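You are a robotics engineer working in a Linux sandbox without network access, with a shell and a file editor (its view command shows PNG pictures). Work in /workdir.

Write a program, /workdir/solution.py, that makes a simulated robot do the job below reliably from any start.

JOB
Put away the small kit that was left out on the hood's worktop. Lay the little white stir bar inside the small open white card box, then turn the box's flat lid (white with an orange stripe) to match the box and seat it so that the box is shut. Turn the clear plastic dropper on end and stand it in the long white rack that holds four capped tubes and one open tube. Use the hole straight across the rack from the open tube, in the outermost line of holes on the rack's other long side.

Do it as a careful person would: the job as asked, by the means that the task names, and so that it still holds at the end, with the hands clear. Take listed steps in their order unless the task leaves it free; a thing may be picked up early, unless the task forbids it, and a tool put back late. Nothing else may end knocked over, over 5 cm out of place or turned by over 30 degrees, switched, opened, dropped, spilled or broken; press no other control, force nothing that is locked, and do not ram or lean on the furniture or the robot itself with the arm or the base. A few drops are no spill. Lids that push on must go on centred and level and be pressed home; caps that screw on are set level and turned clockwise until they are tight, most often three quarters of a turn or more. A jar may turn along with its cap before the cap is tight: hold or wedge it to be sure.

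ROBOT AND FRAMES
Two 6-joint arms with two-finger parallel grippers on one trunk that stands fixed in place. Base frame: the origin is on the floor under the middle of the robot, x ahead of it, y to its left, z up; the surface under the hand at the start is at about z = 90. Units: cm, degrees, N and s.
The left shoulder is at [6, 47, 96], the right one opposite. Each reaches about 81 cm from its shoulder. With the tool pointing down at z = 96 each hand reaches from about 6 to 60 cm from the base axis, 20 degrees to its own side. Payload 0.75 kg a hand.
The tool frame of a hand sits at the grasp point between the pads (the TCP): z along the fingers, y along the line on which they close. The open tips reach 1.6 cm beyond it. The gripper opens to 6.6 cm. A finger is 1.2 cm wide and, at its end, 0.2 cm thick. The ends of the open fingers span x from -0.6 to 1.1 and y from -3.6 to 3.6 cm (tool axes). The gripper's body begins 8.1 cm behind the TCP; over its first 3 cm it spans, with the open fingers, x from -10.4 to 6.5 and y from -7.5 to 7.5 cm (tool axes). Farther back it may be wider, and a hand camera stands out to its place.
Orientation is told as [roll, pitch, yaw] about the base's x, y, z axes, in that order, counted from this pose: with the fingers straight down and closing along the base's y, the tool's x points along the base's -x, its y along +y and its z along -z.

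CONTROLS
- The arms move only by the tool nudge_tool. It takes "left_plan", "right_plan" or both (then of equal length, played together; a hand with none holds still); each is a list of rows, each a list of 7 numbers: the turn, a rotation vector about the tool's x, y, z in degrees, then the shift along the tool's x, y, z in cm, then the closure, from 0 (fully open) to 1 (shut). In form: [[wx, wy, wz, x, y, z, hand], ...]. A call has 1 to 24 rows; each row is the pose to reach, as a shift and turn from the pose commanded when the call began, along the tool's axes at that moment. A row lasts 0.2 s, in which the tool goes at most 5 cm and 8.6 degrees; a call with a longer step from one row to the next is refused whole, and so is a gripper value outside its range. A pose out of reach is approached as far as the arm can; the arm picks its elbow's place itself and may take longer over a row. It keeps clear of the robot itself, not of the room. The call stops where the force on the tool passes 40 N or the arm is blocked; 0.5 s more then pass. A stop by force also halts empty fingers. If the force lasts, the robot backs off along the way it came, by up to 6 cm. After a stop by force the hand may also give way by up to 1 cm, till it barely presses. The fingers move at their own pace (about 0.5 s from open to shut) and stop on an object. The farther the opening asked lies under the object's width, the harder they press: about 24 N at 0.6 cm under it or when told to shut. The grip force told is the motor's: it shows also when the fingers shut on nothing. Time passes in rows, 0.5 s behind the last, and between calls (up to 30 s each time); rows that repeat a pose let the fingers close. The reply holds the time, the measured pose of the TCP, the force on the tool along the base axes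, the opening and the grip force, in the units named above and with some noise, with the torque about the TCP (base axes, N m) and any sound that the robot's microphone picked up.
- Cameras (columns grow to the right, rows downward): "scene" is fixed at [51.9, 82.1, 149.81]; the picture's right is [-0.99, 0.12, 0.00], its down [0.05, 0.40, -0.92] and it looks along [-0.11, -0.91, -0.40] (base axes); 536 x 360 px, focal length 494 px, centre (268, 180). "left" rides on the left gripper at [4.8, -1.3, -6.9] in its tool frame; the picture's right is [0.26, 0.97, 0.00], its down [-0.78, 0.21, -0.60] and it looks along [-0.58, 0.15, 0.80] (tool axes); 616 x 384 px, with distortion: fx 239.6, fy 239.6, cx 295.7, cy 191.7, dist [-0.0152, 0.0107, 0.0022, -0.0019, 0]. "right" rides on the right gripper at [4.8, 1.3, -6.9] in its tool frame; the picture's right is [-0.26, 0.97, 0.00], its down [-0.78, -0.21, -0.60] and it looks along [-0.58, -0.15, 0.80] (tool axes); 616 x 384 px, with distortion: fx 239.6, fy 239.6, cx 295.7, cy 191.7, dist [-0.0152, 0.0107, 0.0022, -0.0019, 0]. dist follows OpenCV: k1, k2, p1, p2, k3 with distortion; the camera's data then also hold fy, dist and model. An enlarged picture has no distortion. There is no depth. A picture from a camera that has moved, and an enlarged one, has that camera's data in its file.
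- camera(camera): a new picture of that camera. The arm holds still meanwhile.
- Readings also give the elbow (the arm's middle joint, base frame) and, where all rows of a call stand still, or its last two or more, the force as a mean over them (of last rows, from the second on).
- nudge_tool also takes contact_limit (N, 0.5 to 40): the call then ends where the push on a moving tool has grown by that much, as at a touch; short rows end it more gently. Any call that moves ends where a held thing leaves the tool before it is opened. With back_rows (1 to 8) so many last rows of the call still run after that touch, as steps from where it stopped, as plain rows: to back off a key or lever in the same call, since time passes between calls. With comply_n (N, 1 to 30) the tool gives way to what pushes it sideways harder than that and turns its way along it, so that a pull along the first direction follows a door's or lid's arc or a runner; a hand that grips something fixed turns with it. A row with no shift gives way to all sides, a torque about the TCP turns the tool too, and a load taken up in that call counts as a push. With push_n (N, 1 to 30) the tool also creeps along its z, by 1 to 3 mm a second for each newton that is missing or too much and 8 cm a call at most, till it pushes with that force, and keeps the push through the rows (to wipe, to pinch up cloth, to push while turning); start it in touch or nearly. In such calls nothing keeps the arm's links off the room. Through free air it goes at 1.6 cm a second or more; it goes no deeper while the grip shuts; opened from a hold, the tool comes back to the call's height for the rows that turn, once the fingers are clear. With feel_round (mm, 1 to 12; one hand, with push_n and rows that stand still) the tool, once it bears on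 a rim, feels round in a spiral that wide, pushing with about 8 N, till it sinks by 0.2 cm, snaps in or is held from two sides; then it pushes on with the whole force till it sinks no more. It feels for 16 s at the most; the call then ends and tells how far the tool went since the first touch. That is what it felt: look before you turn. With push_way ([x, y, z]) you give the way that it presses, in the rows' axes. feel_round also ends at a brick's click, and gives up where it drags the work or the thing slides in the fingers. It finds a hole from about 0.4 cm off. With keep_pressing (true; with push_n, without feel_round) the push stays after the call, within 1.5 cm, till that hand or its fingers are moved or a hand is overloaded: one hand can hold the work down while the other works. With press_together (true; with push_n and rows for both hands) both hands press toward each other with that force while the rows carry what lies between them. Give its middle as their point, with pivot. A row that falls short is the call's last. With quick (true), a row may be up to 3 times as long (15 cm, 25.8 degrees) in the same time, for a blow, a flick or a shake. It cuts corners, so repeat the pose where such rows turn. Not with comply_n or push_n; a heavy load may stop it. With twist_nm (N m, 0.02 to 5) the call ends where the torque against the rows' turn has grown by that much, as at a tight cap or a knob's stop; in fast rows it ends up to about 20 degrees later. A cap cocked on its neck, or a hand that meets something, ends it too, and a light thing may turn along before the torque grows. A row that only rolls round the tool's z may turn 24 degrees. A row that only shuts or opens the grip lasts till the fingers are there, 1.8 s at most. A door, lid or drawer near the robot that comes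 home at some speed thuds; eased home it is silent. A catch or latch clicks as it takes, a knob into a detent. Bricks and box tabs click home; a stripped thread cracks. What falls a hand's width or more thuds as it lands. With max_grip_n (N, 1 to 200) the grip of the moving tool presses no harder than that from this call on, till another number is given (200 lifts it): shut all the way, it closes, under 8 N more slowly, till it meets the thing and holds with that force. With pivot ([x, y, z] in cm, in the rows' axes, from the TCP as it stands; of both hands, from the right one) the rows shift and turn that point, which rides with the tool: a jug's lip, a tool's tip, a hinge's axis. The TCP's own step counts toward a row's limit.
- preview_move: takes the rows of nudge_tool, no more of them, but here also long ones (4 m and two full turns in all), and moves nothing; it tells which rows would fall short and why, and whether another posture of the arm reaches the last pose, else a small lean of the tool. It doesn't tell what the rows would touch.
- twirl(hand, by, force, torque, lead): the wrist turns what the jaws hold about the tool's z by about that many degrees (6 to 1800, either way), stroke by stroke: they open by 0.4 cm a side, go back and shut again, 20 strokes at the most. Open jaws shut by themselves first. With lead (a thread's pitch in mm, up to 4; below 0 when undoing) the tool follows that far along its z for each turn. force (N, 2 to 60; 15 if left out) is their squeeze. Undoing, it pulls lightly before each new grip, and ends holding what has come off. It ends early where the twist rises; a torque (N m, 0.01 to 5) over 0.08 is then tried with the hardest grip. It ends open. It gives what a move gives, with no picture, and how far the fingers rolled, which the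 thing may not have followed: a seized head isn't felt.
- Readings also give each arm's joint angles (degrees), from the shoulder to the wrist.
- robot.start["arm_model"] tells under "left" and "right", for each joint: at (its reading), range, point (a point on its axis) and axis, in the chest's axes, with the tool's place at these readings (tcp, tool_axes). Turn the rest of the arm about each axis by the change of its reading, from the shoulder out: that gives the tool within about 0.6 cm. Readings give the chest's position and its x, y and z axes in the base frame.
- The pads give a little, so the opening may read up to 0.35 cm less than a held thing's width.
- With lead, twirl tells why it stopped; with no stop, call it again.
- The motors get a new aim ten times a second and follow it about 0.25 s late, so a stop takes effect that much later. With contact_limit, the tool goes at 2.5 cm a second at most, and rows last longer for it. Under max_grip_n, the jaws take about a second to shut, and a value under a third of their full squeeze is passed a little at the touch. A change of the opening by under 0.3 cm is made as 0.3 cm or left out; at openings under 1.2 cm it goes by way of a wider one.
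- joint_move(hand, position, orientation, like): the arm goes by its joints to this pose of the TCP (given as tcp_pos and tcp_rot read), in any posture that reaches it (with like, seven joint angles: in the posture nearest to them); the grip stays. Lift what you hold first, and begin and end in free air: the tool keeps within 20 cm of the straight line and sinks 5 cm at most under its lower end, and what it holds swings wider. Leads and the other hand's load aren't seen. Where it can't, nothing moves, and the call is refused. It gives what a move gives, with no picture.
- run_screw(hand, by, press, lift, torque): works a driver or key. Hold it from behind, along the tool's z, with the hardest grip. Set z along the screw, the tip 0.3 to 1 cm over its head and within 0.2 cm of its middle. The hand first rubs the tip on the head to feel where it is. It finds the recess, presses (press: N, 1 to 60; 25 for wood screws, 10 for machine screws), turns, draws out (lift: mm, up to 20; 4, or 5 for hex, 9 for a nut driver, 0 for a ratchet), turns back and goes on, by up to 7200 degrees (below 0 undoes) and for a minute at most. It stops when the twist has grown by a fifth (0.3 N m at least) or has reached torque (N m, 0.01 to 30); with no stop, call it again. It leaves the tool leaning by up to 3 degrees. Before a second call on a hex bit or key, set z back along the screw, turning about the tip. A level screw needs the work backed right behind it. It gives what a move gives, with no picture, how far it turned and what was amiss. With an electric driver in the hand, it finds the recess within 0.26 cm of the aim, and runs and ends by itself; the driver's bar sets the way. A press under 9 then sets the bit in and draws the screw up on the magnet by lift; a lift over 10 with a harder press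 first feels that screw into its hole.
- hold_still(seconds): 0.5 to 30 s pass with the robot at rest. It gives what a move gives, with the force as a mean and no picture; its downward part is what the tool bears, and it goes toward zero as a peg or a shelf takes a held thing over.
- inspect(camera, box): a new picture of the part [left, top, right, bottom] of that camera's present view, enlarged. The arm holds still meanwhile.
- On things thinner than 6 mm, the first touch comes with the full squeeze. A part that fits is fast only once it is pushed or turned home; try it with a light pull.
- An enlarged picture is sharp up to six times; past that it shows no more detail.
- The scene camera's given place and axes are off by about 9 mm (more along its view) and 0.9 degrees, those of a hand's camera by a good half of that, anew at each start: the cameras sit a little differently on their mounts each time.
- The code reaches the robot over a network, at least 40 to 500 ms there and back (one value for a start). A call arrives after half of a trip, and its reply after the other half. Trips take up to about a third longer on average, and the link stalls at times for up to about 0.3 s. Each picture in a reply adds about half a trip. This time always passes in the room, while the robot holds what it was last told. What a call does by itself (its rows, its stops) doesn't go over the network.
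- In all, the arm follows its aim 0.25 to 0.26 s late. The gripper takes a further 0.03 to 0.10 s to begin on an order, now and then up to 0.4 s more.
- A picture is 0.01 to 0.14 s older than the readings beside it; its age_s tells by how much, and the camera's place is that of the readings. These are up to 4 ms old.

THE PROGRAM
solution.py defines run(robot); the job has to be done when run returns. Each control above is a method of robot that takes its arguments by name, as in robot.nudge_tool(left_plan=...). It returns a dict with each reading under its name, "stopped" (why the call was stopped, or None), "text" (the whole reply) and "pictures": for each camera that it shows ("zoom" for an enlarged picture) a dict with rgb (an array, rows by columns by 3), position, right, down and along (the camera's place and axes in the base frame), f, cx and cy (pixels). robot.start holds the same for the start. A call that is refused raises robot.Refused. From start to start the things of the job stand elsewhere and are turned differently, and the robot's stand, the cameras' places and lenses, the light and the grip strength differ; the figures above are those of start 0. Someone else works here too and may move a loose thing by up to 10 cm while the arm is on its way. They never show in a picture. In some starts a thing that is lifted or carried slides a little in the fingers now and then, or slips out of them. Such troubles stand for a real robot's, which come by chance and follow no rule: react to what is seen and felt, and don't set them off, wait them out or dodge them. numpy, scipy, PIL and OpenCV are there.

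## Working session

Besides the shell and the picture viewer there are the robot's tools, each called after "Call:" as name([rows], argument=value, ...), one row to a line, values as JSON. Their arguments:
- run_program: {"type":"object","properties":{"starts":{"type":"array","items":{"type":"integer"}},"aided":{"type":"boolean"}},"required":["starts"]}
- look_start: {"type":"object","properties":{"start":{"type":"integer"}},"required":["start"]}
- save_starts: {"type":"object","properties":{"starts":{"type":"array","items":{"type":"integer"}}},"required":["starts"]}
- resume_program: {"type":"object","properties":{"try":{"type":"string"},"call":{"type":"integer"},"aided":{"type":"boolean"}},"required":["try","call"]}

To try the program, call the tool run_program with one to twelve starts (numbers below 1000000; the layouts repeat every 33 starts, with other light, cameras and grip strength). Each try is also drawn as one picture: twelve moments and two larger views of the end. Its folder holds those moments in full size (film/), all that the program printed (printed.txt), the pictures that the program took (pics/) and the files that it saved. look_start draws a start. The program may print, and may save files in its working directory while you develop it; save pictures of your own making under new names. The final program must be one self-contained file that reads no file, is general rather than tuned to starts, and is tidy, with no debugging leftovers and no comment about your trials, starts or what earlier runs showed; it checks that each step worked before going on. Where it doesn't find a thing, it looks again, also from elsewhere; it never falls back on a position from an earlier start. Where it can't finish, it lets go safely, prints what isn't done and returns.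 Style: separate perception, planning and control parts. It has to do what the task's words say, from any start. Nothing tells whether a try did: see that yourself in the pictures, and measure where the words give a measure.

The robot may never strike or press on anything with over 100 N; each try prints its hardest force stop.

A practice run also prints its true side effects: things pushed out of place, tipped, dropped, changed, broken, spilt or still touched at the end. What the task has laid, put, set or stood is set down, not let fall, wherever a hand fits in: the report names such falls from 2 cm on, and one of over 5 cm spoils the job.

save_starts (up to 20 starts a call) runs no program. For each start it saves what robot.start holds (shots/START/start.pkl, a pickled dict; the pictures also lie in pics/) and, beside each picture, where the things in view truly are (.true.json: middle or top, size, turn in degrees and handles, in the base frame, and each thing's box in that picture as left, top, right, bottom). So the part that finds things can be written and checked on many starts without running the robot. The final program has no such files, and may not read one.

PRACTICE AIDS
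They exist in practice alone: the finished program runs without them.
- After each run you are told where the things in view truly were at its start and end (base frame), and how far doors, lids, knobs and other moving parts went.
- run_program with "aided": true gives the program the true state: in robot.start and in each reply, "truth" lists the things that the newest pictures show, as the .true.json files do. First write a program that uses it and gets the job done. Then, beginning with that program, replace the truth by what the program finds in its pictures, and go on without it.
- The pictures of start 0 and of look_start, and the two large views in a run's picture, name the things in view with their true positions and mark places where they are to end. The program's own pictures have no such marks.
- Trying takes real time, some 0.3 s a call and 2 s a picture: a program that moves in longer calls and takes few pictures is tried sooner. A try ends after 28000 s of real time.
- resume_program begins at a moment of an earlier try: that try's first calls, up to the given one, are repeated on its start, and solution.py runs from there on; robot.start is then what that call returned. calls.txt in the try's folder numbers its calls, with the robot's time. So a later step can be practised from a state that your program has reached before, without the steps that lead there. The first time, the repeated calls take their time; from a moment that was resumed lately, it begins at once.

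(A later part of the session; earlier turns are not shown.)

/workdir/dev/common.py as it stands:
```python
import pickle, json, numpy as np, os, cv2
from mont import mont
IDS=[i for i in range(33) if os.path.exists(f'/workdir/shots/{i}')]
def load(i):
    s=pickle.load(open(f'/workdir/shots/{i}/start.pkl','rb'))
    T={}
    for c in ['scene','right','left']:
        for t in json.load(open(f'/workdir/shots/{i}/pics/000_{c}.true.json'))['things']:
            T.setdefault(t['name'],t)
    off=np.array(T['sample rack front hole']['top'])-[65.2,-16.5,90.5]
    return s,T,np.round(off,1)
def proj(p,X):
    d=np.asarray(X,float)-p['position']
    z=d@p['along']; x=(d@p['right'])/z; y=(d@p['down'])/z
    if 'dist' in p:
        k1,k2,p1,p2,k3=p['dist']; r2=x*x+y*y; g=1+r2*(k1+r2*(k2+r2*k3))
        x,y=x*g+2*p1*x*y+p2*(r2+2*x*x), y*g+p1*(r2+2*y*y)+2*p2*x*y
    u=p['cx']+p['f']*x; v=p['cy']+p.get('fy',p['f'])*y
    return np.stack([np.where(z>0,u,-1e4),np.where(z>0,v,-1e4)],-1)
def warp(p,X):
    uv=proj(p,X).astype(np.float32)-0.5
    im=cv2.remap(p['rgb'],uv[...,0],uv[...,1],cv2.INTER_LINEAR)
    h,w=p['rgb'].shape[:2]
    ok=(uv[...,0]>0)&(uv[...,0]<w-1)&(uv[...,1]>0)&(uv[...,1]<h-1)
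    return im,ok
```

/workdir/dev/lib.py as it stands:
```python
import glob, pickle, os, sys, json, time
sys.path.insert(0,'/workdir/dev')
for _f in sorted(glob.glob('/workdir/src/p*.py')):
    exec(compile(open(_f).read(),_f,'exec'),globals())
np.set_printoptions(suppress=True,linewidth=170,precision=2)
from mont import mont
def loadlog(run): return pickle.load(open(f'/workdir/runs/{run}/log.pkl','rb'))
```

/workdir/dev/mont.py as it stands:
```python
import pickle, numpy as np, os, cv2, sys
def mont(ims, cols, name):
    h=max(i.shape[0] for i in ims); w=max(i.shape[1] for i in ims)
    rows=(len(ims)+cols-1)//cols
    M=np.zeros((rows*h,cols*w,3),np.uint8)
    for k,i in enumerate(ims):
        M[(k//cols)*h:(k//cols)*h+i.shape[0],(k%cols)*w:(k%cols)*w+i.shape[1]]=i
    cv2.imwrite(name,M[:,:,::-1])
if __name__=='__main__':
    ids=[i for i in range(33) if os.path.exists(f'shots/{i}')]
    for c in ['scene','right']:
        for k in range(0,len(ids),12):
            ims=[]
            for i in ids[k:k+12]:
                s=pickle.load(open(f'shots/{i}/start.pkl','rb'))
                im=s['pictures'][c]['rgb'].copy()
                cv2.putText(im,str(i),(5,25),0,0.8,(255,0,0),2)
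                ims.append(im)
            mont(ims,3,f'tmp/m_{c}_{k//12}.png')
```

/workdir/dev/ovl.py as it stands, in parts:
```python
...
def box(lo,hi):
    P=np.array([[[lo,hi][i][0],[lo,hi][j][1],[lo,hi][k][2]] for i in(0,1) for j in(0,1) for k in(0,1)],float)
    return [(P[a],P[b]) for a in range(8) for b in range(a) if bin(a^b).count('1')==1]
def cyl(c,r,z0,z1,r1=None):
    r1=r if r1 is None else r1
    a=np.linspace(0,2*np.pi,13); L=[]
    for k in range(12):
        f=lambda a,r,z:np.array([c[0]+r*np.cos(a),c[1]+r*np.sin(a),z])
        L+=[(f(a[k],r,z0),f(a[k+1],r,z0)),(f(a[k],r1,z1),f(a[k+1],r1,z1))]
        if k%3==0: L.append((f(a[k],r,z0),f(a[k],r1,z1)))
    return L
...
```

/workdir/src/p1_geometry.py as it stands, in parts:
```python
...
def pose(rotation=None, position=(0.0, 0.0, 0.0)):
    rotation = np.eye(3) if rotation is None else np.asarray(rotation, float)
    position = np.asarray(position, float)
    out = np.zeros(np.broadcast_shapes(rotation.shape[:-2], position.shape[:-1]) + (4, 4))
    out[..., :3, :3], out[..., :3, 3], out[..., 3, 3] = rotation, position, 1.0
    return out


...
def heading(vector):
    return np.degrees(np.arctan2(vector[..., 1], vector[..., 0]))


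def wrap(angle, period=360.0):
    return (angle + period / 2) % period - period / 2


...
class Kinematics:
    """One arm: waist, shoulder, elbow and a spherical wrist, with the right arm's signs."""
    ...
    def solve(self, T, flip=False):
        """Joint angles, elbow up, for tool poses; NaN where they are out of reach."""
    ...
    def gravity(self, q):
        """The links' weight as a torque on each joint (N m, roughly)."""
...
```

```bash
cd /workdir; cat > dev/tab.py <<'E'
from lib import *
from common import load, IDS
from collections import Counter
C=Counter()
for i in IDS:
    s,T,off=load(i); S=np.array([6,-47. if off[1]<30 else 47])
    out=f'{i:2d} off {off[0]:4.0f} {off[1]:4.0f} |'
    for n in('stir bar','indicator paper box','box lid','dropper'):
        if n not in T: out+=' '*27+'|'; continue
        c=np.array(T[n]['centre']); d=c[:2]-S
        out+=f" {c[0]-off[0]:4.1f} {c[1]-off[1]:5.1f} y{T[n]['yaw']:4.0f} r{np.hypot(*d):3.0f} a{wrap(T[n]['yaw']-heading(d),360 if n=='dropper' else 180):4.0f}|"
    d=np.array(T['sample rack front hole']['top'][:2])-S
    print(out,f'{np.hypot(*d):3.0f} {heading(d):3.0f}',(np.array(s['right_tcp_pos'])-off)[:2].round(0),(np.array(s['left_tcp_pos'])-off)[:2].round(0))
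    for n,t in T.items():
        c=t.get('centre',t.get('top')); C[(n,tuple(np.round(np.array(c)-off,0).tolist()),tuple(t.get('size',[])))]+=1
for k,v in sorted(C.items()):
    if k[0] not in('stir bar','indicator paper box','dropper') and 25<k[1][0]<80 and -50<k[1][1]<45: print(k,v)
E
python3 dev/tab.py
```

```text
 0 off    0    0 | 40.9 -21.4 y -82 r 43 a  62| 48.1 -19.7 y-141 r 50 a   6| 43.0  -5.0 y -90 r 56 a  41| 55.0 -13.0 y -90 r 60 a-125|  67  27 [ 32. -28.] [40. 47.]
 1 off   -5    5 | 41.7 -11.6 y -83 r 51 a  44| 52.9 -18.3 y-154 r 54 a -13| 43.0  -5.0 y -90 r 57 a  34| 50.1  -5.0 y  95 r 61 a  45|  65  33 [ 35. -24.] [45.  7.]
 2 off   -5    0 | 47.5 -24.3 y  31 r 43 a  -1| 38.3 -12.7 y 163 r 44 a -68| 43.0  -5.0 y -90 r 53 a  37| 53.0 -13.3 y  56 r 54 a  17|  62  29 [ 32. -23.] [35. 47.]
 3 off   -5    0 | 46.7 -25.5 y -17 r 42 a -48| 47.8 -10.6 y-180 r 52 a -45| 43.0  -5.0 y -90 r 53 a  37| 44.3 -15.5 y   2 r 46 a -41|  62  29 [ 36. -29.] [35. 47.]
 4 off    5    5 | 42.1 -23.7 y 174 r 50 a -41| 41.5 -13.7 y  61 r 56 a  18| 43.0  -5.0 y -90 r 63 a  42| 52.3 -14.8 y -95 r 63 a-131|  73  29 [ 25. -24.] [23.  0.]
 5 off   -5   15 | 36.8 -21.6 y-151 r 48 a -28| 43.7 -16.4 y -94 r 56 a  32| 43.0  -5.0 y -90 r 65 a  29| 52.1 -17.9 y -66 r 60 a-113|  71  40 [ 36. -32.] [32. -5.]
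 6 off    0    0 | 36.1 -11.3 y  89 r 47 a  39| 48.3 -15.3 y 101 r 53 a  64| 43.0  -5.0 y -90 r 56 a  41| 55.0 -13.0 y -90 r 60 a-125|  67  27 [ 29. -20.] [40. 47.]
 7 off    0    0 | 42.0 -23.3 y  19 r 43 a -14| 43.9 -16.0 y -98 r 49 a  43| 43.0  -5.0 y -90 r 56 a  41| 51.0 -10.2 y  73 r 58 a  34|  67  27 [ 31. -28.] [30. 47.]
 8 off   -5   15 | 46.8 -23.4 y 148 r 53 a -79| 51.2  -5.6 y  -3 r 69 a -58| 43.0  -5.0 y -90 r 65 a  29| 53.9 -16.9 y -93 r 62 a-139|  71  40 [ 33. -24.] [47.  9.]
 9 off   -5   15 | 38.6  -9.1 y -62 r 60 a  56| 44.9 -11.4 y   1 r 61 a -55| 43.0  -5.0 y -90 r 65 a  29| 52.8 -15.6 y -89 r 62 a-137|  71  40 [ 32. -26.] [46. 10.]
10 off   -5   15 | 40.4 -23.8 y  28 r 48 a -24| 47.8 -19.9 y  66 r 56 a  17| 43.0  -5.0 y -90 r 65 a  29| 47.5  -6.8 y  81 r 66 a  24|  71  40 [ 36. -32.] [31. -3.]
11 off   -5    0 | 41.9 -22.0 y 150 r 40 a -69| 50.4 -14.3 y  94 r 51 a  54| 43.0  -5.0 y -90 r 53 a  37| 55.0 -13.0 y -90 r 56 a-128|  62  29 [ 34. -20.] [45. 47.]
12 off    0   10 | 41.3 -19.5 y-126 r 52 a   7| 47.0 -12.6 y  23 r 60 a -24| 43.0  -5.0 y -90 r 64 a  35| 55.0 -13.0 y -90 r 66 a-132|  72  34 [ 31. -27.] [28. -1.]
13 off   -5    0 | 41.2 -18.4 y  49 r 42 a   6| 37.1  -4.5 y -90 r 50 a  32| 43.0  -5.0 y -90 r 53 a  37| 51.2 -10.9 y 100 r 54 a  58|  62  29 [ 35. -20.] [45. 47.]
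14 off   -5   15 | 47.6 -25.4 y  34 r 52 a -11| 38.7 -16.7 y 138 r 53 a  79| 43.0  -5.0 y -90 r 65 a  29| 50.6  -9.0 y  78 r 66 a  25|  71  40 [ 37. -87.] [47.  4.]
15 off    0    5 | 47.0 -20.8 y -29 r 52 a -66| 41.8 -14.0 y-149 r 52 a -16| 43.0  -5.0 y -90 r 60 a  38| 55.5 -15.4 y -81 r 62 a-117|  69  31 [ 31. -23.] [40. 42.]
16 off    0    0 | 37.2 -13.3 y -77 r 46 a  56| 47.8 -19.7 y  33 r 50 a  -0| 43.0  -5.0 y -90 r 56 a  41| 54.2  -6.2 y  76 r 63 a  36|  67  27 [ 29. -21.] [40. 47.]
17 off    0   -5 | 39.3 -23.8 y  96 r 38 a  67| 49.0 -19.5 y -82 r 49 a  70| 43.0  -5.0 y -90 r 52 a  45| 55.0 -13.0 y -90 r 57 a-121|  64  23 [ 33. -31.] [30. 52.]
18 off    0   10 | 47.8 -20.7 y  63 r 55 a  22| 37.4 -12.7 y  68 r 54 a  13| 43.0  -5.0 y -90 r 64 a  35| 54.8  -5.4 y 100 r 71 a  53|  72  34 [ 31. -83.] [28. -3.]
19 off    0    0 | 45.1 -23.0 y -12 r 46 a -44| 37.4 -14.8 y 118 r 45 a  72| 43.0  -5.0 y -90 r 56 a  41| 53.7 -10.8 y  76 r 60 a  39|  67  27 [ 31. -28.] [30. 47.]
20 off    0    0 | 46.7 -19.6 y -65 r 49 a  81| 40.6 -12.5 y 178 r 49 a -47| 43.0  -5.0 y -90 r 56 a  41| 51.9 -16.2 y -76 r 55 a-110|  67  27 [ 29. -20.] [40. 47.]
21 off    5    5 | 36.4 -20.2 y -55 r 48 a  83| 51.0 -18.7 y  -7 r 60 a -41| 43.0  -5.0 y -90 r 63 a  42| 57.1 -17.4 y  90 r 66 a  58|  73  29 [ 25. -24.] [35. 42.]
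22 off   -5   15 | 45.6 -13.2 y -60 r 60 a  65| 45.4 -20.8 y  93 r 54 a  43| 43.0  -5.0 y -90 r 65 a  29| 52.9  -9.8 y  63 r 67 a  12|  71  40 [ 31. -28.] [48.  9.]
23 off   -5    5 | 42.5 -22.5 y  -7 r 43 a -50| 38.3 -12.3 y  -7 r 48 a -62| 43.0  -5.0 y -90 r 57 a  34| 51.9 -14.7 y  81 r 55 a  39|  65  33 [ 34. -25.] [45. 42.]
24 off    0    0 | 49.3 -20.4 y 111 r 51 a  79| 48.2  -8.0 y -79 r 57 a  58| 43.0  -5.0 y -90 r 56 a  41| 54.2 -17.2 y  78 r 57 a  46|  67  27 [ 30. -19.] [40. 47.]
25 off   -5    0 | 38.8 -10.2 y 108 r 46 a  55| 48.0  -5.5 y  87 r 56 a  39| 43.0  -5.0 y -90 r 53 a  37| 49.8 -18.8 y 166 r 48 a 130|  62  29 [ 32. -23.] [35. 47.]
26 off    0    0 | 40.7 -15.9 y -27 r 47 a -69| 49.3 -23.7 y-165 r 49 a -13| 43.0  -5.0 y -90 r 56 a  41| 51.8  -4.5 y 105 r 62 a  62|  67  27 [ 29. -20.] [40. 47.]
27 off    0   10 | 43.8 -22.0 y 153 r 52 a -70| 40.7 -13.6 y-143 r 56 a -14| 43.0  -5.0 y -90 r 64 a  35| 53.2 -17.9 y  76 r 61 a  36|  72  34 [ 30. -29.] [28. -2.]
29 off    0   10 | 38.5 -16.1 y-174 r 52 a -46| 48.7 -15.4 y  56 r 60 a  12| 43.0  -5.0 y -90 r 64 a  35| 55.7 -13.2 y  87 r 66 a  46|  72  34 [ 27. -21.] [28. -3.]
30 off    0    5 | 40.3 -21.9 y -25 r 46 a -66| 39.2 -14.5 y  -7 r 50 a -55|                           | 49.9 -17.5 y  99 r 56 a  61|  69  31 [ 38. -37.] [40. 42.]
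31 off   -5   15 | 39.1 -24.0 y 164 r 47 a -70| 37.6  -8.9 y  76 r 59 a  13| 43.0  -5.0 y -90 r 65 a  29| 52.9 -14.8 y-124 r 63 a-172|  71  40 [ 33. -23.] [32. -6.]
32 off   -5   55 | 42.8 -25.3 y 109 r 36 a -42| 45.6 -15.2 y-175 r 35 a  17|                           | 53.9 -19.3 y -95 r 44 a -80|  55  -9 [  35. -102.] [ 37. -20.]
('box lid', (43.0, -5.0, 90.0), (7.2, 4.2, 0.3)) 30
('heat knob', (38.0, -32.0, 97.0), ()) 31
('hotplate power switch', (45.0, -44.0, 93.0), ()) 4
('hotplate stirrer', (46.0, -36.0, 115.0), (15.3, 23.8, 50.0)) 30
('large flask', (50.0, -36.0, 110.0), (12.8, 12.5, 20.5)) 30
('mixer cup', (77.0, 30.0, 100.0), ()) 9
('mixer switch', (70.0, 28.0, 93.0), ()) 13
('rubber stopper', (66.0, 17.0, 104.0), (3.7, 3.7, 2.8)) 20
('sample rack', (68.0, -16.0, 93.0), (23.6, 8.3, 5.2)) 4
('sample rack front hole', (65.0, -16.0, 90.0), (1.7, 1.7)) 32
('sample tube', (71.0, -24.0, 95.0), (1.2, 1.2, 9.6)) 6
('small beaker', (65.0, 41.0, 94.0), (5.6, 5.6, 7.1)) 18
('small flask', (66.0, 17.0, 97.0), (8.1, 8.1, 13.5)) 7
('stir knob', (38.0, -41.0, 97.0), ()) 29
('thermometer', (50.0, -36.0, 117.0), (1.2, 1.1, 29.3)) 26
('tube cap', (71.0, -24.0, 100.0), (1.6, 1.6, 1.2)) 14
('tube cap', (71.0, -19.0, 100.0), (1.6, 1.6, 1.2)) 2
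```

```bash
cd /workdir; cat > dev/an5.py <<'E'
from lib import *
for run in ('005_start12','005_start15'):
    rec=pickle.load(open(f'/workdir/runs/{run}/rec.pkl','rb')); L=loadlog(run); K=Kinematics(L[0][2],'right'); prev=None
    for r in rec[:44]:
        q=K.solve(pose(*r['meas']),r['qm'][4]<0)
        if prev is not None: print(r['dq'].round(1),(q-prev).round(2),(r['qc']-q).round(2),K.gravity(q)[1:5].round(1))
        prev=q
E
python3 dev/an5.py | cut -c1-175 | head -90
```

```text
[ -3.7  11.1 -11.6   4.7  -4.9  11.4] [ -3.8   11.57 -12.61   4.52  -4.45  10.86] [-0.13 -0.13  1.03  0.17 -0.96  0.27] [8.9 3.8 0.1 0.3]
[  0.   -6.5  21.8  -0.  -15.3   1.3] [  0.    -4.31  21.55   0.01 -15.23   1.42] [-0.13 -2.29  1.29  0.11 -1.03  0.16] [8.9 4.  0.1 0.2]
[  5.3   9.9 -20.8 -19.4  10.    2.5] [  5.27   7.88 -20.57 -19.11   9.79   2.2 ] [-0.06 -0.28  1.06 -0.2  -0.78  0.44] [9.3 3.9 0.3 0.3]
[-11.6  -4.3  10.5  43.7 -18.7 -11.8] [-11.62  -2.55  11.08  43.54 -18.97 -11.34] [-0.07 -2.05  0.47 -0.   -0.55  0.01] [ 9.4  4.2 -0.3  0.4]
[  7.    1.   -7.5 -24.5  20.    9. ] [  6.51   0.09  -8.14 -24.09  20.3    8.58] [ 0.39 -1.19  1.1  -0.36 -0.83  0.41] [9.1 3.9 0.1 0.3]
[0. 0. 0. 0. 0. 0.] [ 0.02 -0.16  0.25 -0.01 -0.23  0.01] [ 0.38 -1.03  0.85 -0.35 -0.6   0.4 ] [9.1 3.9 0.1 0.3]
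[0. 0. 0. 0. 0. 0.] [ 0.01 -0.02  0.02 -0.    0.    0.01] [ 0.37 -1.01  0.83 -0.35 -0.6   0.4 ] [9.1 3.9 0.1 0.3]
[0. 0. 0. 0. 0. 0.] [ 0.02 -0.06  0.13 -0.01 -0.07  0.03] [ 0.35 -0.95  0.69 -0.34 -0.53  0.37] [9.1 3.9 0.1 0.3]
[ 0.5 -0.6  1.   1.   1.   1. ] [ 0.65 -0.18 -0.15  0.35  1.63  1.21] [ 0.19 -1.37  1.84  0.31 -1.16  0.16] [9.1 3.9 0.1 0.2]
[ 0.5 -0.6  1.   1.   1.   1. ] [0.52 0.24 0.52 1.18 1.41 1.01] [ 0.17 -2.21  2.32  0.13 -1.57  0.15] [9.1 3.8 0.  0.2]
[ 0.5 -0.6  1.   1.   1.   1. ] [ 0.64 -0.66  2.45  0.76 -0.15  0.91] [ 0.04 -2.15  0.87  0.37 -0.41  0.24] [9.  3.8 0.  0.2]
[ 0.1 -0.1  0.2  0.2  0.2  0.2] [ 0.14 -0.13  0.24  0.42  0.27  0.36] [-0.01 -2.15  0.83  0.15 -0.48  0.08] [9.  3.8 0.  0.2]
[ 0.1 -0.1  0.2  0.2  0.2  0.2] [ 0.09 -0.1  -0.11 -0.    0.35  0.1 ] [ 0.   -2.16  1.14  0.35 -0.63  0.19] [9.  3.8 0.  0.2]
[ 0.  -0.1  0.1  0.1  0.1  0.1] [ 0.1   0.27 -0.55  0.06  0.35  0.11] [-0.05 -2.49  1.79  0.39 -0.88  0.18] [9.  3.8 0.  0.2]
[ 0.  -0.1  0.1  0.1  0.1  0.1] [ 0.01 -0.23  0.75  0.36 -0.    0.04] [-0.01 -2.33  1.14  0.13 -0.78  0.24] [9.  3.8 0.  0.2]
[-0.3  0.4 -0.6 -0.6 -0.6 -0.6] [-0.09 -0.14  0.02 -0.67 -1.15 -0.13] [-0.23 -1.83  0.53  0.2  -0.24 -0.24] [9.  3.8 0.  0.2]
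[-0.5  0.6 -1.  -1.  -1.  -1. ] [-0.5  -0.   -0.64 -1.02 -1.1  -1.07] [-0.22 -1.23  0.17  0.22 -0.14 -0.17] [9.  3.9 0.  0.2]
[-0.5  0.6 -1.  -1.  -1.  -1. ] [-0.63  0.07 -0.61 -0.62 -1.04 -0.93] [-0.09 -0.69 -0.22 -0.16 -0.1  -0.24] [9.1 3.9 0.1 0.2]
[-0.2  0.3 -0.5 -0.5 -0.5 -0.5] [-0.21  0.07  0.09 -0.67 -0.82 -0.47] [-0.13 -0.46 -0.81  0.01  0.22 -0.27] [9.1 3.9 0.1 0.2]
[-0.2  0.3 -0.5 -0.5 -0.5 -0.5] [-0.24 -0.1  -1.83 -0.45  0.17 -0.96] [-0.14 -0.06  0.52 -0.05 -0.44  0.19] [9.1 3.9 0.1 0.3]
[-0.1  0.1 -0.2 -0.2 -0.2 -0.2] [-0.17  0.21 -0.55 -0.1   0.2  -0.23] [-0.07 -0.14  0.87 -0.15 -0.85  0.22] [9.1 3.9 0.1 0.3]
[-0.1  0.1 -0.2 -0.2 -0.2 -0.2] [-0.05  0.45 -0.77 -0.15 -0.09 -0.15] [-0.12 -0.47  1.44 -0.2  -0.95  0.17] [9.1 3.9 0.1 0.3]
[-0.   0.1 -0.1 -0.1 -0.1 -0.1] [-0.03  0.31 -0.66 -0.06  0.42 -0.06] [-0.14 -0.72  2.01 -0.24 -1.48  0.13] [9.1 3.9 0.1 0.3]
[-0.   0.1 -0.1 -0.1 -0.1 -0.1] [-0.02 -0.14  0.36 -0.26 -0.69  0.  ] [-0.18 -0.52  1.54 -0.09 -0.88  0.03] [9.1 3.9 0.1 0.3]
[-0.7  0.8 -1.4 -1.4 -1.4 -1.4] [-0.86  1.31 -2.32 -1.25 -0.71 -1.55] [-0.02 -0.99  2.46 -0.24 -1.57  0.18] [9.2 3.9 0.1 0.3]
[ 1.  -1.2  2.   2.   2.   2. ] [ 0.73 -0.92  5.68  1.63 -0.45  2.12] [ 0.25 -1.27 -1.22  0.13  0.88  0.07] [9.2 3.9 0.1 0.2]
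[ 0.1 -0.3  1.9  0.4 -2.1  1.8] [ 0.19  0.12 -0.04  0.48 -0.87  1.55] [ 0.19 -1.65  0.74  0.07 -0.39  0.33] [9.2 3.9 0.1 0.3]
[ 1.2  2.2 -4.  -5.5 -0.4 -1.6] [ 1.24  0.86 -4.39 -5.3  -0.25 -1.2 ] [ 0.13 -0.35  1.09 -0.12 -0.49 -0.07] [9.2 3.9 0.1 0.3]
[-3.6 -2.3 -1.6  2.1  0.3 -1.8] [-3.12 -0.04 -3.67  1.94  1.7  -1.8 ] [-0.38 -2.65  3.14  0.07 -1.87 -0.06] [9.1 3.8 0.1 0.3]
[ 2.7  2.5  3.4  8.4 -0.5  3.3] [ 2.62  1.25  3.    7.85 -0.4   3.52] [-0.26 -1.37  3.49  0.61 -1.96 -0.24] [9.3 3.9 0.  0.3]
[ 0.5 -1.9 -1.8 -9.2  0.8 -0.7] [ 0.23 -0.54 -1.   -8.53  0.36 -1.13] [ 0.   -2.73  2.65 -0.01 -1.49  0.23] [9.2 3.9 0.1 0.3]
[-1.9 -0.6  1.8  5.9  2.7  0.7] [-1.69 -0.12  1.1   5.67  3.03  0.93] [-0.22 -3.22  3.3   0.17 -1.83 -0.02] [9.2 3.8 0.  0.2]
[ 0.4  0.2  2.8  3.8 -5.9  5.8] [ 0.11 -0.07  3.3   3.81 -6.03  5.73] [ 0.03 -2.99  2.82  0.17 -1.69  0.04] [ 9.3  3.9 -0.   0.3]
[ 2.   1.8 -1.6 -7.2 10.9  2.2] [ 1.9  -0.05 -0.2  -7.08  9.86  1.88] [ 0.13 -1.12  1.47  0.02 -0.68  0.4 ] [9.1 3.8 0.1 0.1]
[ 0.5  1.1  0.3 -3.6 -5.8 -6.5] [ 0.47  0.93 -0.76 -3.46 -4.54 -6.46] [ 0.12 -0.98  2.5  -0.1  -1.99  0.34] [9.2 3.9 0.1 0.2]
[-3.1 -1.8  0.2  7.6 -4.7 -6.6] [-2.89  0.08  0.47  7.52 -5.41 -6.13] [-0.08 -2.9   2.25 -0.01 -1.29 -0.12] [9.3 4.  0.  0.3]
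[ 0.9 -3.1  3.9 -4.8  6.1  2. ] [ 0.58 -3.18  4.35 -4.64  5.26  1.63] [ 0.19 -2.85  1.83 -0.14 -0.5   0.26] [9.1 3.9 0.1 0.2]
[ 2.   5.  -3.3 -6.8 -1.1  4.7] [ 1.95  2.15 -2.03 -6.65 -1.06  4.57] [ 0.26 -0.02  0.55 -0.31 -0.55  0.4 ] [9.2 3.9 0.2 0.2]
[-0.6 -3.9  3.6  3.5 -2.9  1.3] [-0.24 -1.04  2.16  3.35 -2.41  1.42] [-0.08 -2.86  1.96 -0.13 -1.    0.24] [9.2 3.9 0.2 0.2]
[ -1.    5.2  -4.9   2.7   1.1 -10.1] [-0.74  1.98 -3.09  2.37  0.11 -9.47] [-0.29  0.4   0.14  0.25  0.03 -0.42] [9.3 3.9 0.1 0.2]
[  4.7 -26.7  47.4 -32.5 -56.2   5.3] [  4.27 -24.5   47.17 -31.96 -55.74   4.6 ] [ 0.13 -1.76  0.38 -0.33 -0.42  0.3 ] [8.  4.5 0.3 0.5]
[ 0.  0.  0.  0.  0. 90.] [ 0.14 -0.08  0.13  0.16 -0.31 89.48] [-0.01 -1.68  0.26 -0.49 -0.12  0.82] [8.  4.5 0.3 0.5]
[-3.7  8.2 -4.8  4.8 -8.6 11. ] [-3.54  8.22 -5.06  4.77 -8.4  10.92] [-0.08  0.25  0.18 -0.11 -0.64  0.12] [8.  4.  0.1 0.3]
[  0.   -1.3  11.7  -0.1 -10.4   0.7] [  0.02  -0.15  11.03  -0.06 -10.32   0.49] [-0.1  -0.85  0.82 -0.2  -0.72  0.34] [8.1 4.1 0.1 0.3]
[ -6.9  13.  -25.6  20.2  16.7 -51.4] [ -6.92  12.48 -25.74  20.03  16.78 -50.43] [-0.09 -0.35  0.99  0.02 -0.8  -0.62] [ 8.9  3.9 -0.2  0.2]
[ 11.2   0.5  -1.  -31.   -1.4  93. ] [ 10.9    0.26  -0.59 -30.5   -1.95  91.93] [ 0.21 -0.09  0.63 -0.51 -0.24  0.43] [8.9 3.9 0.2 0.2]
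[  1.6  -9.5  17.3  -9.3 -10.9 -33.4] [  1.62  -7.62  17.51  -9.65 -10.81 -32.71] [ 0.17 -1.94  0.45 -0.12 -0.33 -0.22] [8.5 4.1 0.4 0.2]
[-12.5   0.6   1.3  46.7 -12.3 -21.7] [-12.31   0.16   1.3   46.6  -12.13 -21.54] [-0.   -1.52  0.44 -0.04 -0.45 -0.4 ] [ 8.6  4.2 -0.3  0.4]
[  4.4   5.9 -14.1 -39.4   4.6  10.2] [  4.18   4.16 -13.75 -38.93   4.43   9.5 ] [ 0.17  0.18  0.11 -0.52 -0.28  0.27] [8.9 4.2 0.2 0.5]
[  3.2   5.1 -13.1  16.6  40.3   5. ] [  3.28   4.54 -11.8   16.12  39.31   5.19] [ 0.1   0.77 -1.19  0.01  0.7   0.1 ] [8.7 3.6 0.  0. ]
[ -0.2 -13.2  25.3  -4.  -29.7  -1.4] [  0.01 -10.61  24.11  -3.79 -28.83  -0.9 ] [-0.07 -1.81  0.05 -0.2  -0.14 -0.39] [8.3 4.  0.1 0.2]
[0. 0. 0. 0. 0. 0.] [ 0.01 -0.04 -0.04  0.04  0.13 -0.39] [-0.08 -1.77  0.09 -0.23 -0.27 -0.01] [8.3 4.  0.1 0.2]
[0. 0. 0. 0. 0. 0.] [-0.05 -0.16  0.16  0.01 -0.15 -0.06] [-0.03 -1.61 -0.07 -0.25 -0.12  0.05] [8.3 4.  0.1 0.2]
[0. 0. 0. 0. 0. 0.] [ 0.01  0.04 -0.2  -0.07  0.37  0.02] [-0.04 -1.65  0.13 -0.18 -0.49  0.03] [8.3 4.  0.1 0.2]
[ 0.5 -0.6  1.   1.   1.   1. ] [0.35 0.   0.16 0.64 0.71 0.91] [ 0.11 -2.25  0.96  0.18 -0.2   0.12] [8.3 4.  0.  0.2]
[ 0.5 -0.6  1.   1.   1.   1. ] [ 0.54 -0.68  0.92  1.24  1.14  1.05] [ 0.06 -2.18  1.04 -0.06 -0.34  0.07] [8.2 4.  0.  0.2]
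[ 0.5 -0.6  1.   1.   1.   1. ] [ 0.46 -0.59  0.96  0.64  0.94  1.09] [ 0.1  -2.19  1.09  0.31 -0.28 -0.02] [8.1 4.  0.  0.2]
[ 0.1 -0.1  0.2  0.2  0.2  0.2] [ 0.1  -0.01 -0.04  0.38  0.51  0.04] [ 0.1  -2.3   1.32  0.12 -0.59  0.14] [8.1 4.  0.  0.2]
[ 0.1 -0.1  0.2  0.2  0.2  0.2] [ 0.16 -0.36  0.59  0.12 -0.09  0.17] [ 0.04 -2.06  0.94  0.2  -0.29  0.16] [8.1 4.  0.  0.2]
[ 0.  -0.1  0.1  0.1  0.1  0.1] [ 0.07 -0.14  0.32  0.02  0.25  0.11] [ 0.02 -1.98  0.72  0.29 -0.44  0.15] [8.1 4.  0.  0.2]
[ 0.  -0.1  0.1  0.1  0.1  0.1] [ 0.07 -0.02 -0.   -0.01  0.02  0.07] [ 0.01 -2.01  0.82  0.4  -0.36  0.19] [8.1 4.  0.  0.2]
[-0.3  0.4 -0.6 -0.6 -0.6 -0.6] [-0.15 -0.02 -0.   -0.01 -0.54 -0.21] [-0.14 -1.63  0.22 -0.19 -0.43 -0.21] [8.1 4.  0.  0.2]
[-0.5  0.6 -1.  -1.  -1.  -1. ] [-0.55 -0.01 -1.23 -1.12 -1.02 -1.19] [-0.09 -1.02  0.45 -0.07 -0.4  -0.01] [8.1 4.  0.  0.2]
[-0.5  0.6 -1.  -1.  -1.  -1. ] [-0.42 -0.02 -0.76 -0.98 -1.03 -1.03] [-0.17 -0.4   0.2  -0.09 -0.37  0.02] [8.1 4.  0.  0.2]
[-0.2  0.3 -0.5 -0.5 -0.5 -0.5] [-0.25  0.   -0.17 -0.36 -0.73 -0.15] [-0.17 -0.11 -0.12 -0.22 -0.14 -0.33] [8.2 4.  0.1 0.3]
[-0.2  0.3 -0.5 -0.5 -0.5 -0.5] [-0.21  0.17 -0.83 -0.37 -0.07 -0.81] [-0.21  0.02  0.2  -0.36 -0.56 -0.02] [8.2 4.1 0.1 0.3]
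[-0.1  0.1 -0.2 -0.2 -0.2 -0.2] [-0.15  0.01 -0.03 -0.06 -0.47 -0.11] [-0.16  0.13  0.03 -0.5  -0.29 -0.11] [8.2 4.1 0.1 0.3]
[-0.1  0.1 -0.2 -0.2 -0.2 -0.2] [-0.04  0.22 -0.42 -0.53  0.06 -0.14] [-0.22  0.02  0.26 -0.17 -0.55 -0.17] [8.2 4.1 0.1 0.3]
[-0.   0.1 -0.1 -0.1 -0.1 -0.1] [-0.1   0.23 -0.43 -0.04 -0.01 -0.14] [-0.17 -0.14  0.58 -0.24 -0.64 -0.13] [8.2 4.1 0.1 0.3]
[-0.   0.1 -0.1 -0.1 -0.1 -0.1] [-0.25  0.32 -0.56 -0.09 -0.19 -0.22] [ 0.03 -0.4   1.05 -0.24 -0.55 -0.02] [8.3 4.1 0.1 0.3]
[-0.7  0.8 -1.4 -1.4 -1.4 -1.4] [-0.39  0.05 -0.06 -1.57 -1.74 -0.89] [-0.28  0.38 -0.3  -0.07 -0.2  -0.52] [8.3 4.1 0.1 0.3]
[ 1.  -1.2  2.   2.   2.   2. ] [ 0.85 -0.07  1.22  1.59  1.6   1.45] [-0.13 -0.75  0.48  0.34  0.19  0.03] [8.2 4.1 0.1 0.3]
[ 0.1 -0.3  1.9  0.4 -2.1  1.8] [ 0.09  0.04  2.04  0.97 -1.81  1.78] [-0.1  -1.06  0.36 -0.21 -0.14  0.06] [8.3 4.1 0.1 0.3]
[ 1.2  2.2 -4.  -5.5 -0.4 -1.6] [ 0.91  0.96 -3.87 -5.47  0.   -1.24] [ 0.17  0.14  0.2  -0.22 -0.49 -0.31] [8.4 4.1 0.1 0.3]
[-3.6 -2.3 -1.6  2.1  0.3 -1.8] [-3.37  0.08 -1.46  2.14  0.16 -1.92] [-0.08 -2.27  0.03 -0.23 -0.33 -0.18] [8.4 4.1 0.1 0.3]
[ 2.7  2.5  3.4  8.4 -0.5  3.3] [ 2.48  0.52  1.61  7.99 -0.02  2.84] [ 0.17 -0.27  1.77  0.18 -0.8   0.32] [ 8.4  4.1 -0.   0.3]
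[ 0.5 -1.9 -1.8 -9.2  0.8 -0.7] [ 0.45 -0.03 -0.13 -8.56  0.2  -0.25] [ 0.21 -2.14  0.05 -0.41 -0.17 -0.09] [8.4 4.1 0.1 0.3]
[-1.9 -0.6  1.8  5.9  2.7  0.7] [-1.49 -0.3   0.55  5.38  2.82  0.32] [-0.21 -2.44  1.25  0.06 -0.3   0.27] [8.3 4.  0.  0.2]
[ 0.4  0.2  2.8  3.8 -5.9  5.8] [ 0.03 -0.37  3.24  3.95 -5.62  6.  ] [ 0.12 -1.92  0.84 -0.09 -0.57  0.06] [ 8.4  4.1 -0.   0.3]
[ 2.   1.8 -1.6 -7.2 10.9  2.2] [ 1.92 -0.08 -0.9  -7.01 10.58  1.91] [ 0.2  -0.01  0.18 -0.3  -0.28  0.38] [8.2 4.  0.1 0.1]
[ 0.5  1.1  0.3 -3.6 -5.8 -6.5] [ 0.52  0.72 -0.05 -3.43 -5.67 -5.9 ] [ 0.13  0.33  0.51 -0.45 -0.47 -0.24] [8.3 4.  0.1 0.2]
[-3.1 -1.8  0.2  7.6 -4.7 -6.6] [-2.78  0.06 -0.04  7.04 -4.22 -6.47] [-0.18 -1.57  0.77  0.12 -0.96 -0.36] [8.4 4.1 0.  0.3]
[ 0.9 -3.1  3.9 -4.8  6.1  2. ] [ 0.5  -2.69  3.98 -4.25  5.25  1.27] [ 0.17 -2.01  0.72 -0.39 -0.16  0.39] [8.1 4.  0.1 0.2]
[ 2.   5.  -3.3 -6.8 -1.1  4.7] [ 2.04  2.38 -2.09 -6.8  -1.03  4.85] [ 0.15  0.59 -0.51 -0.42 -0.24  0.25] [8.3 4.  0.2 0.2]
[-0.6 -3.9  3.6  3.5 -2.9  1.3] [-0.04 -1.16  2.14  2.96 -2.44  1.58] [-0.39 -2.12  0.91  0.15 -0.65 -0.07] [8.2 4.  0.1 0.2]
```

```bash
cd /workdir; cat > dev/v1.py <<'E'
from lib import *
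from common import load, IDS
for i in IDS:
    s,T,off=load(i); p=s['pictures']['scene']; print(i,(p['position']-off).round(0),np.round(p['along'],2),end=' | ')
ims=[cv2.resize(load(i)[0]['pictures']['scene']['rgb'],None,fx=1.7,fy=1.7,interpolation=cv2.INTER_CUBIC) for i in (5,14,18,32)]
mont(ims,2,'/workdir/tmp/a.png')
E
python3 dev/v1.py
```

```text
0 [ 52.  82. 150.] [-0.11 -0.91 -0.4 ] | 1 [ 70. -74. 192.] [-0.24  0.57 -0.78] | 2 [ 22.  72. 165.] [ 0.14 -0.73 -0.67] | 3 [ 80. -42. 162.] [-0.49  0.46 -0.74] | 4 [ 77.  29. 159.] [-0.43 -0.58 -0.69] | 5 [ 76.  10. 169.] [-0.46 -0.34 -0.82] | 6 [ 73.  78. 157.] [-0.33 -0.78 -0.54] | 7 [-11. -21. 166.] [ 0.61  0.34 -0.72] | 8 [ 81. -44. 161.] [-0.52  0.39 -0.76] | 9 [-44.  67. 210.] [ 0.55 -0.54 -0.64] | 10 [ 79.  19. 162.] [-0.46 -0.48 -0.74] | 11 [ 78.  59. 170.] [-0.35 -0.58 -0.73] | 12 [ 78.   9. 168.] [-0.47 -0.31 -0.82] | 13 [ 66.  72. 168.] [-0.22 -0.68 -0.7 ] | 14 [-36.  45. 226.] [ 0.47 -0.49 -0.74] | 15 [ 43. -54. 163.] [-0.    0.68 -0.73] | 16 [ 67. -49. 164.] [-0.3   0.54 -0.79] | 17 [ 76.  75. 155.] [-0.47 -0.73 -0.49] | 18 [ 18. -99. 175.] [ 0.19  0.77 -0.61] | 19 [ 78. 102. 175.] [-0.32 -0.79 -0.52] | 20 [ 68.  81. 151.] [-0.28 -0.82 -0.49] | 21 [ 11.  53. 175.] [ 0.23 -0.57 -0.79] | 22 [ 21. -63. 156.] [ 0.27  0.7  -0.66] | 23 [ 77.  52. 170.] [-0.37 -0.66 -0.65] | 24 [ 45. -47. 171.] [ 0.02  0.59 -0.8 ] | 25 [ 81.  47. 176.] [-0.4 -0.6 -0.7] | 26 [ 63.  75. 160.] [-0.2  -0.77 -0.61] | 27 [ 82. -50. 160.] [-0.52  0.48 -0.7 ] | 29 [ 16. -60. 161.] [ 0.32  0.65 -0.69] | 30 [  7. -32. 176.] [ 0.42  0.3  -0.85] | 31 [ 36.  38. 162.] [ 0.02 -0.69 -0.72] | 32 [ 66.   7. 177.] [-0.29 -0.4  -0.87] | 
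```

View /workdir/tmp/a.png

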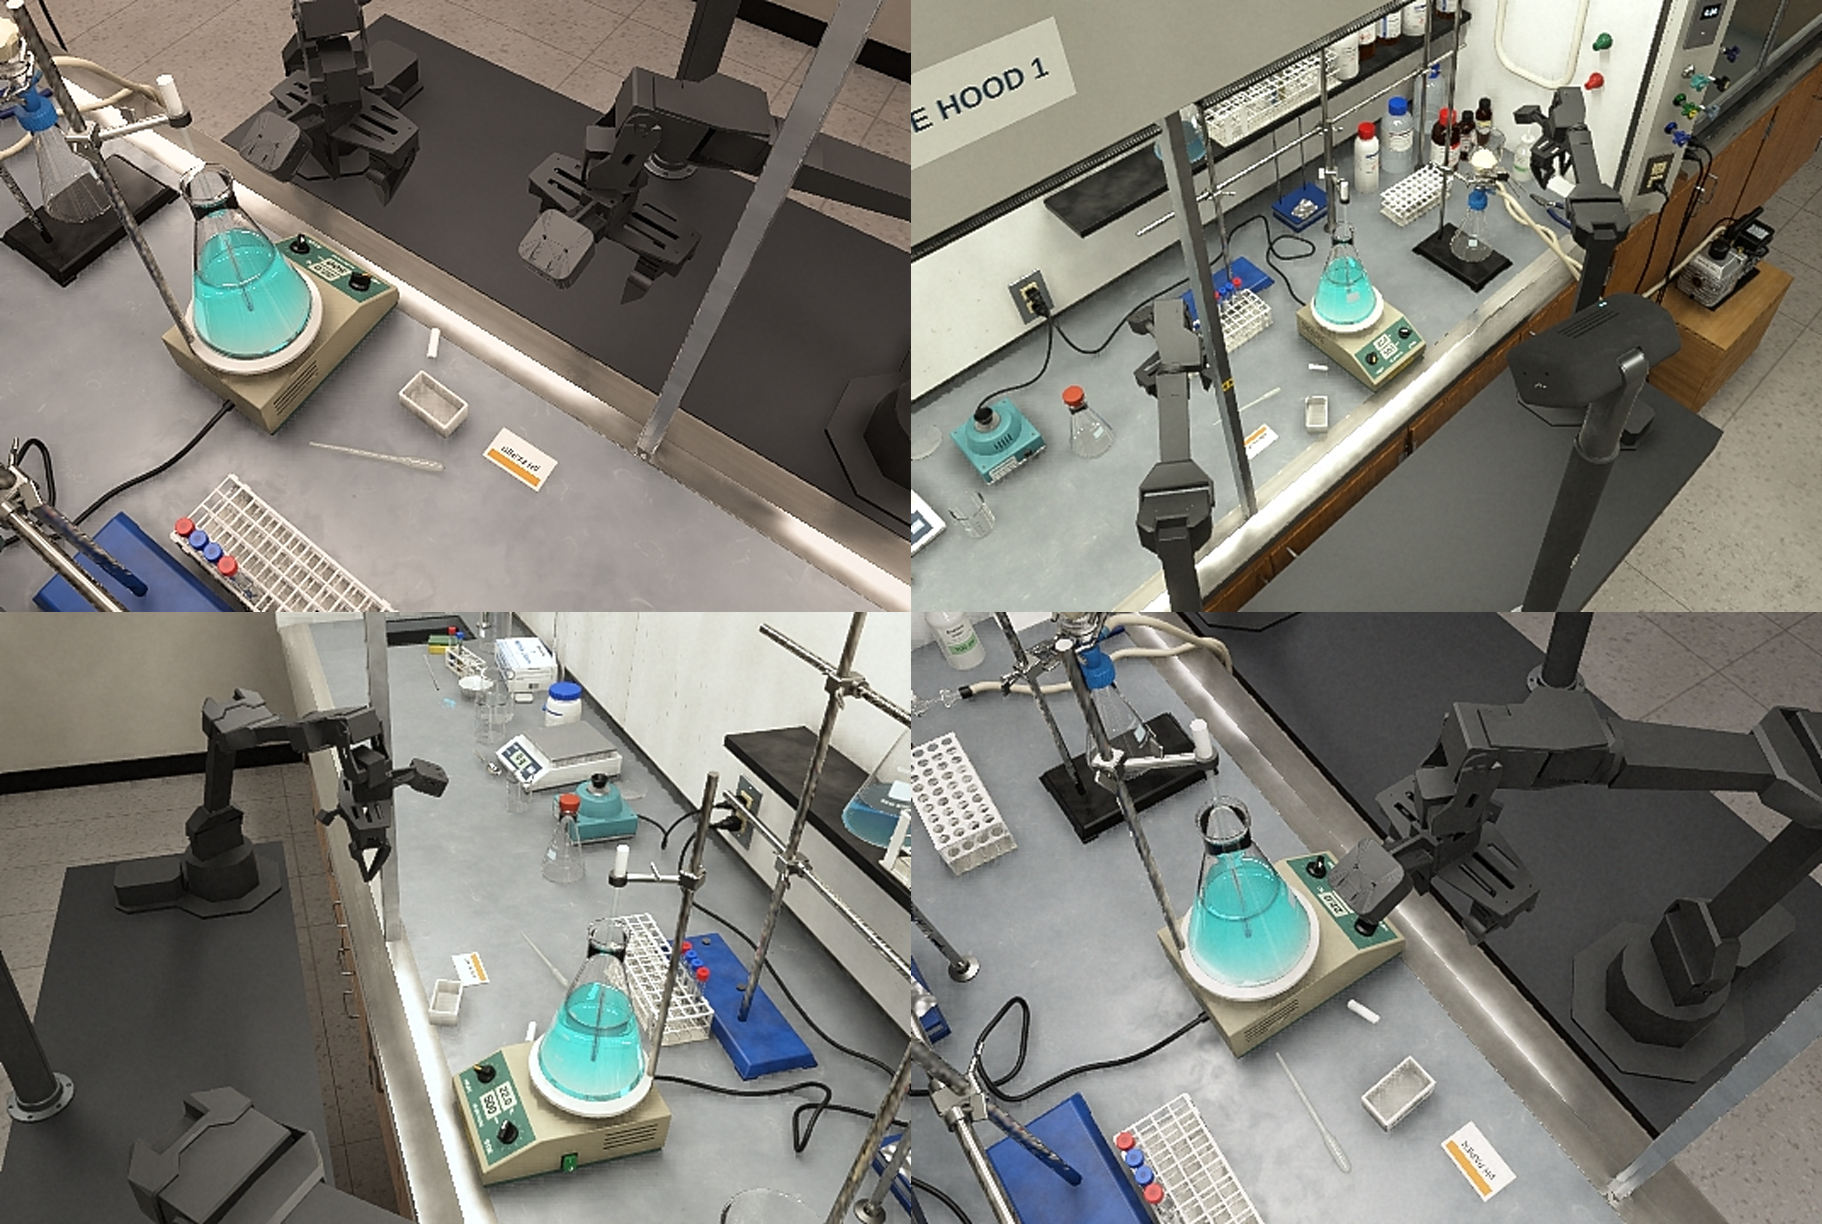

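```bash
cd /workdir; cat dev/ovl.py; cat > dev/model.py <<'E'
L=(box((30.5,4.5,90),(33.7,7,170))+box((34.4,-43.9,90),(58.2,-28.5,97.5))+cyl((49.8,-36.2),7.4,97.5,100)+cyl((49.8,-36.2),6.5,100,103)+cyl((49.8,-36.2),6.5,103,115,2.2)+cyl((49.8,-36.2),2.2,115,120.5)
+box((48.8,-38.2,120),(60,-34.2,140))+cyl((57.3,-36.2),.7,90,120)+box((27,-60,90),(34,60,90.6))+box((36,-80,90),(60,-56,135))+box((73,-38,90),(85,-7,92)))
E
sed -i 's/^for i in .*/for i in map(int,sys.argv[1:]):/' dev/ovl.py; python3 dev/ovl.py 5 18 32 4 2>&1 | tail -3
```

```text
from scenecal import *
import sys
C=pickle.load(open('/workdir/tmp/scenecal.pkl','rb'))
def box(lo,hi):
    P=np.array([[[lo,hi][i][0],[lo,hi][j][1],[lo,hi][k][2]] for i in(0,1) for j in(0,1) for k in(0,1)],float)
    return [(P[a],P[b]) for a in range(8) for b in range(a) if bin(a^b).count('1')==1]
def cyl(c,r,z0,z1,r1=None):
    r1=r if r1 is None else r1
    a=np.linspace(0,2*np.pi,13); L=[]
    for k in range(12):
        f=lambda a,r,z:np.array([c[0]+r*np.cos(a),c[1]+r*np.sin(a),z])
        L+=[(f(a[k],r,z0),f(a[k+1],r,z0)),(f(a[k],r1,z1),f(a[k+1],r1,z1))]
        if k%3==0: L.append((f(a[k],r,z0),f(a[k],r1,z1)))
    return L
exec(open('/workdir/dev/model.py').read())
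ims=[]
for i in map(int,sys.argv[1:]):
    s,T,off=load(i); q=adj(s['pictures']['scene'],C[i]); k=1.7
    im=cv2.resize(q['rgb'],None,fx=k,fy=k,interpolation=cv2.INTER_CUBIC)
    for a,b in L:
        uv=proj(q,np.linspace(a,b,8)+off)*k
        for u,v in zip(uv[:-1],uv[1:]):
            if min(u[0],v[0])>-5000: cv2.line(im,tuple((u*16).astype(int)),tuple((v*16).astype(int)),(255,0,255),1,cv2.LINE_AA,4)
    cv2.putText(im,str(i),(5,25),0,0.8,(255,0,0),2)
    ims.append(im)
mont(ims,2,'/workdir/tmp/a.png')
```

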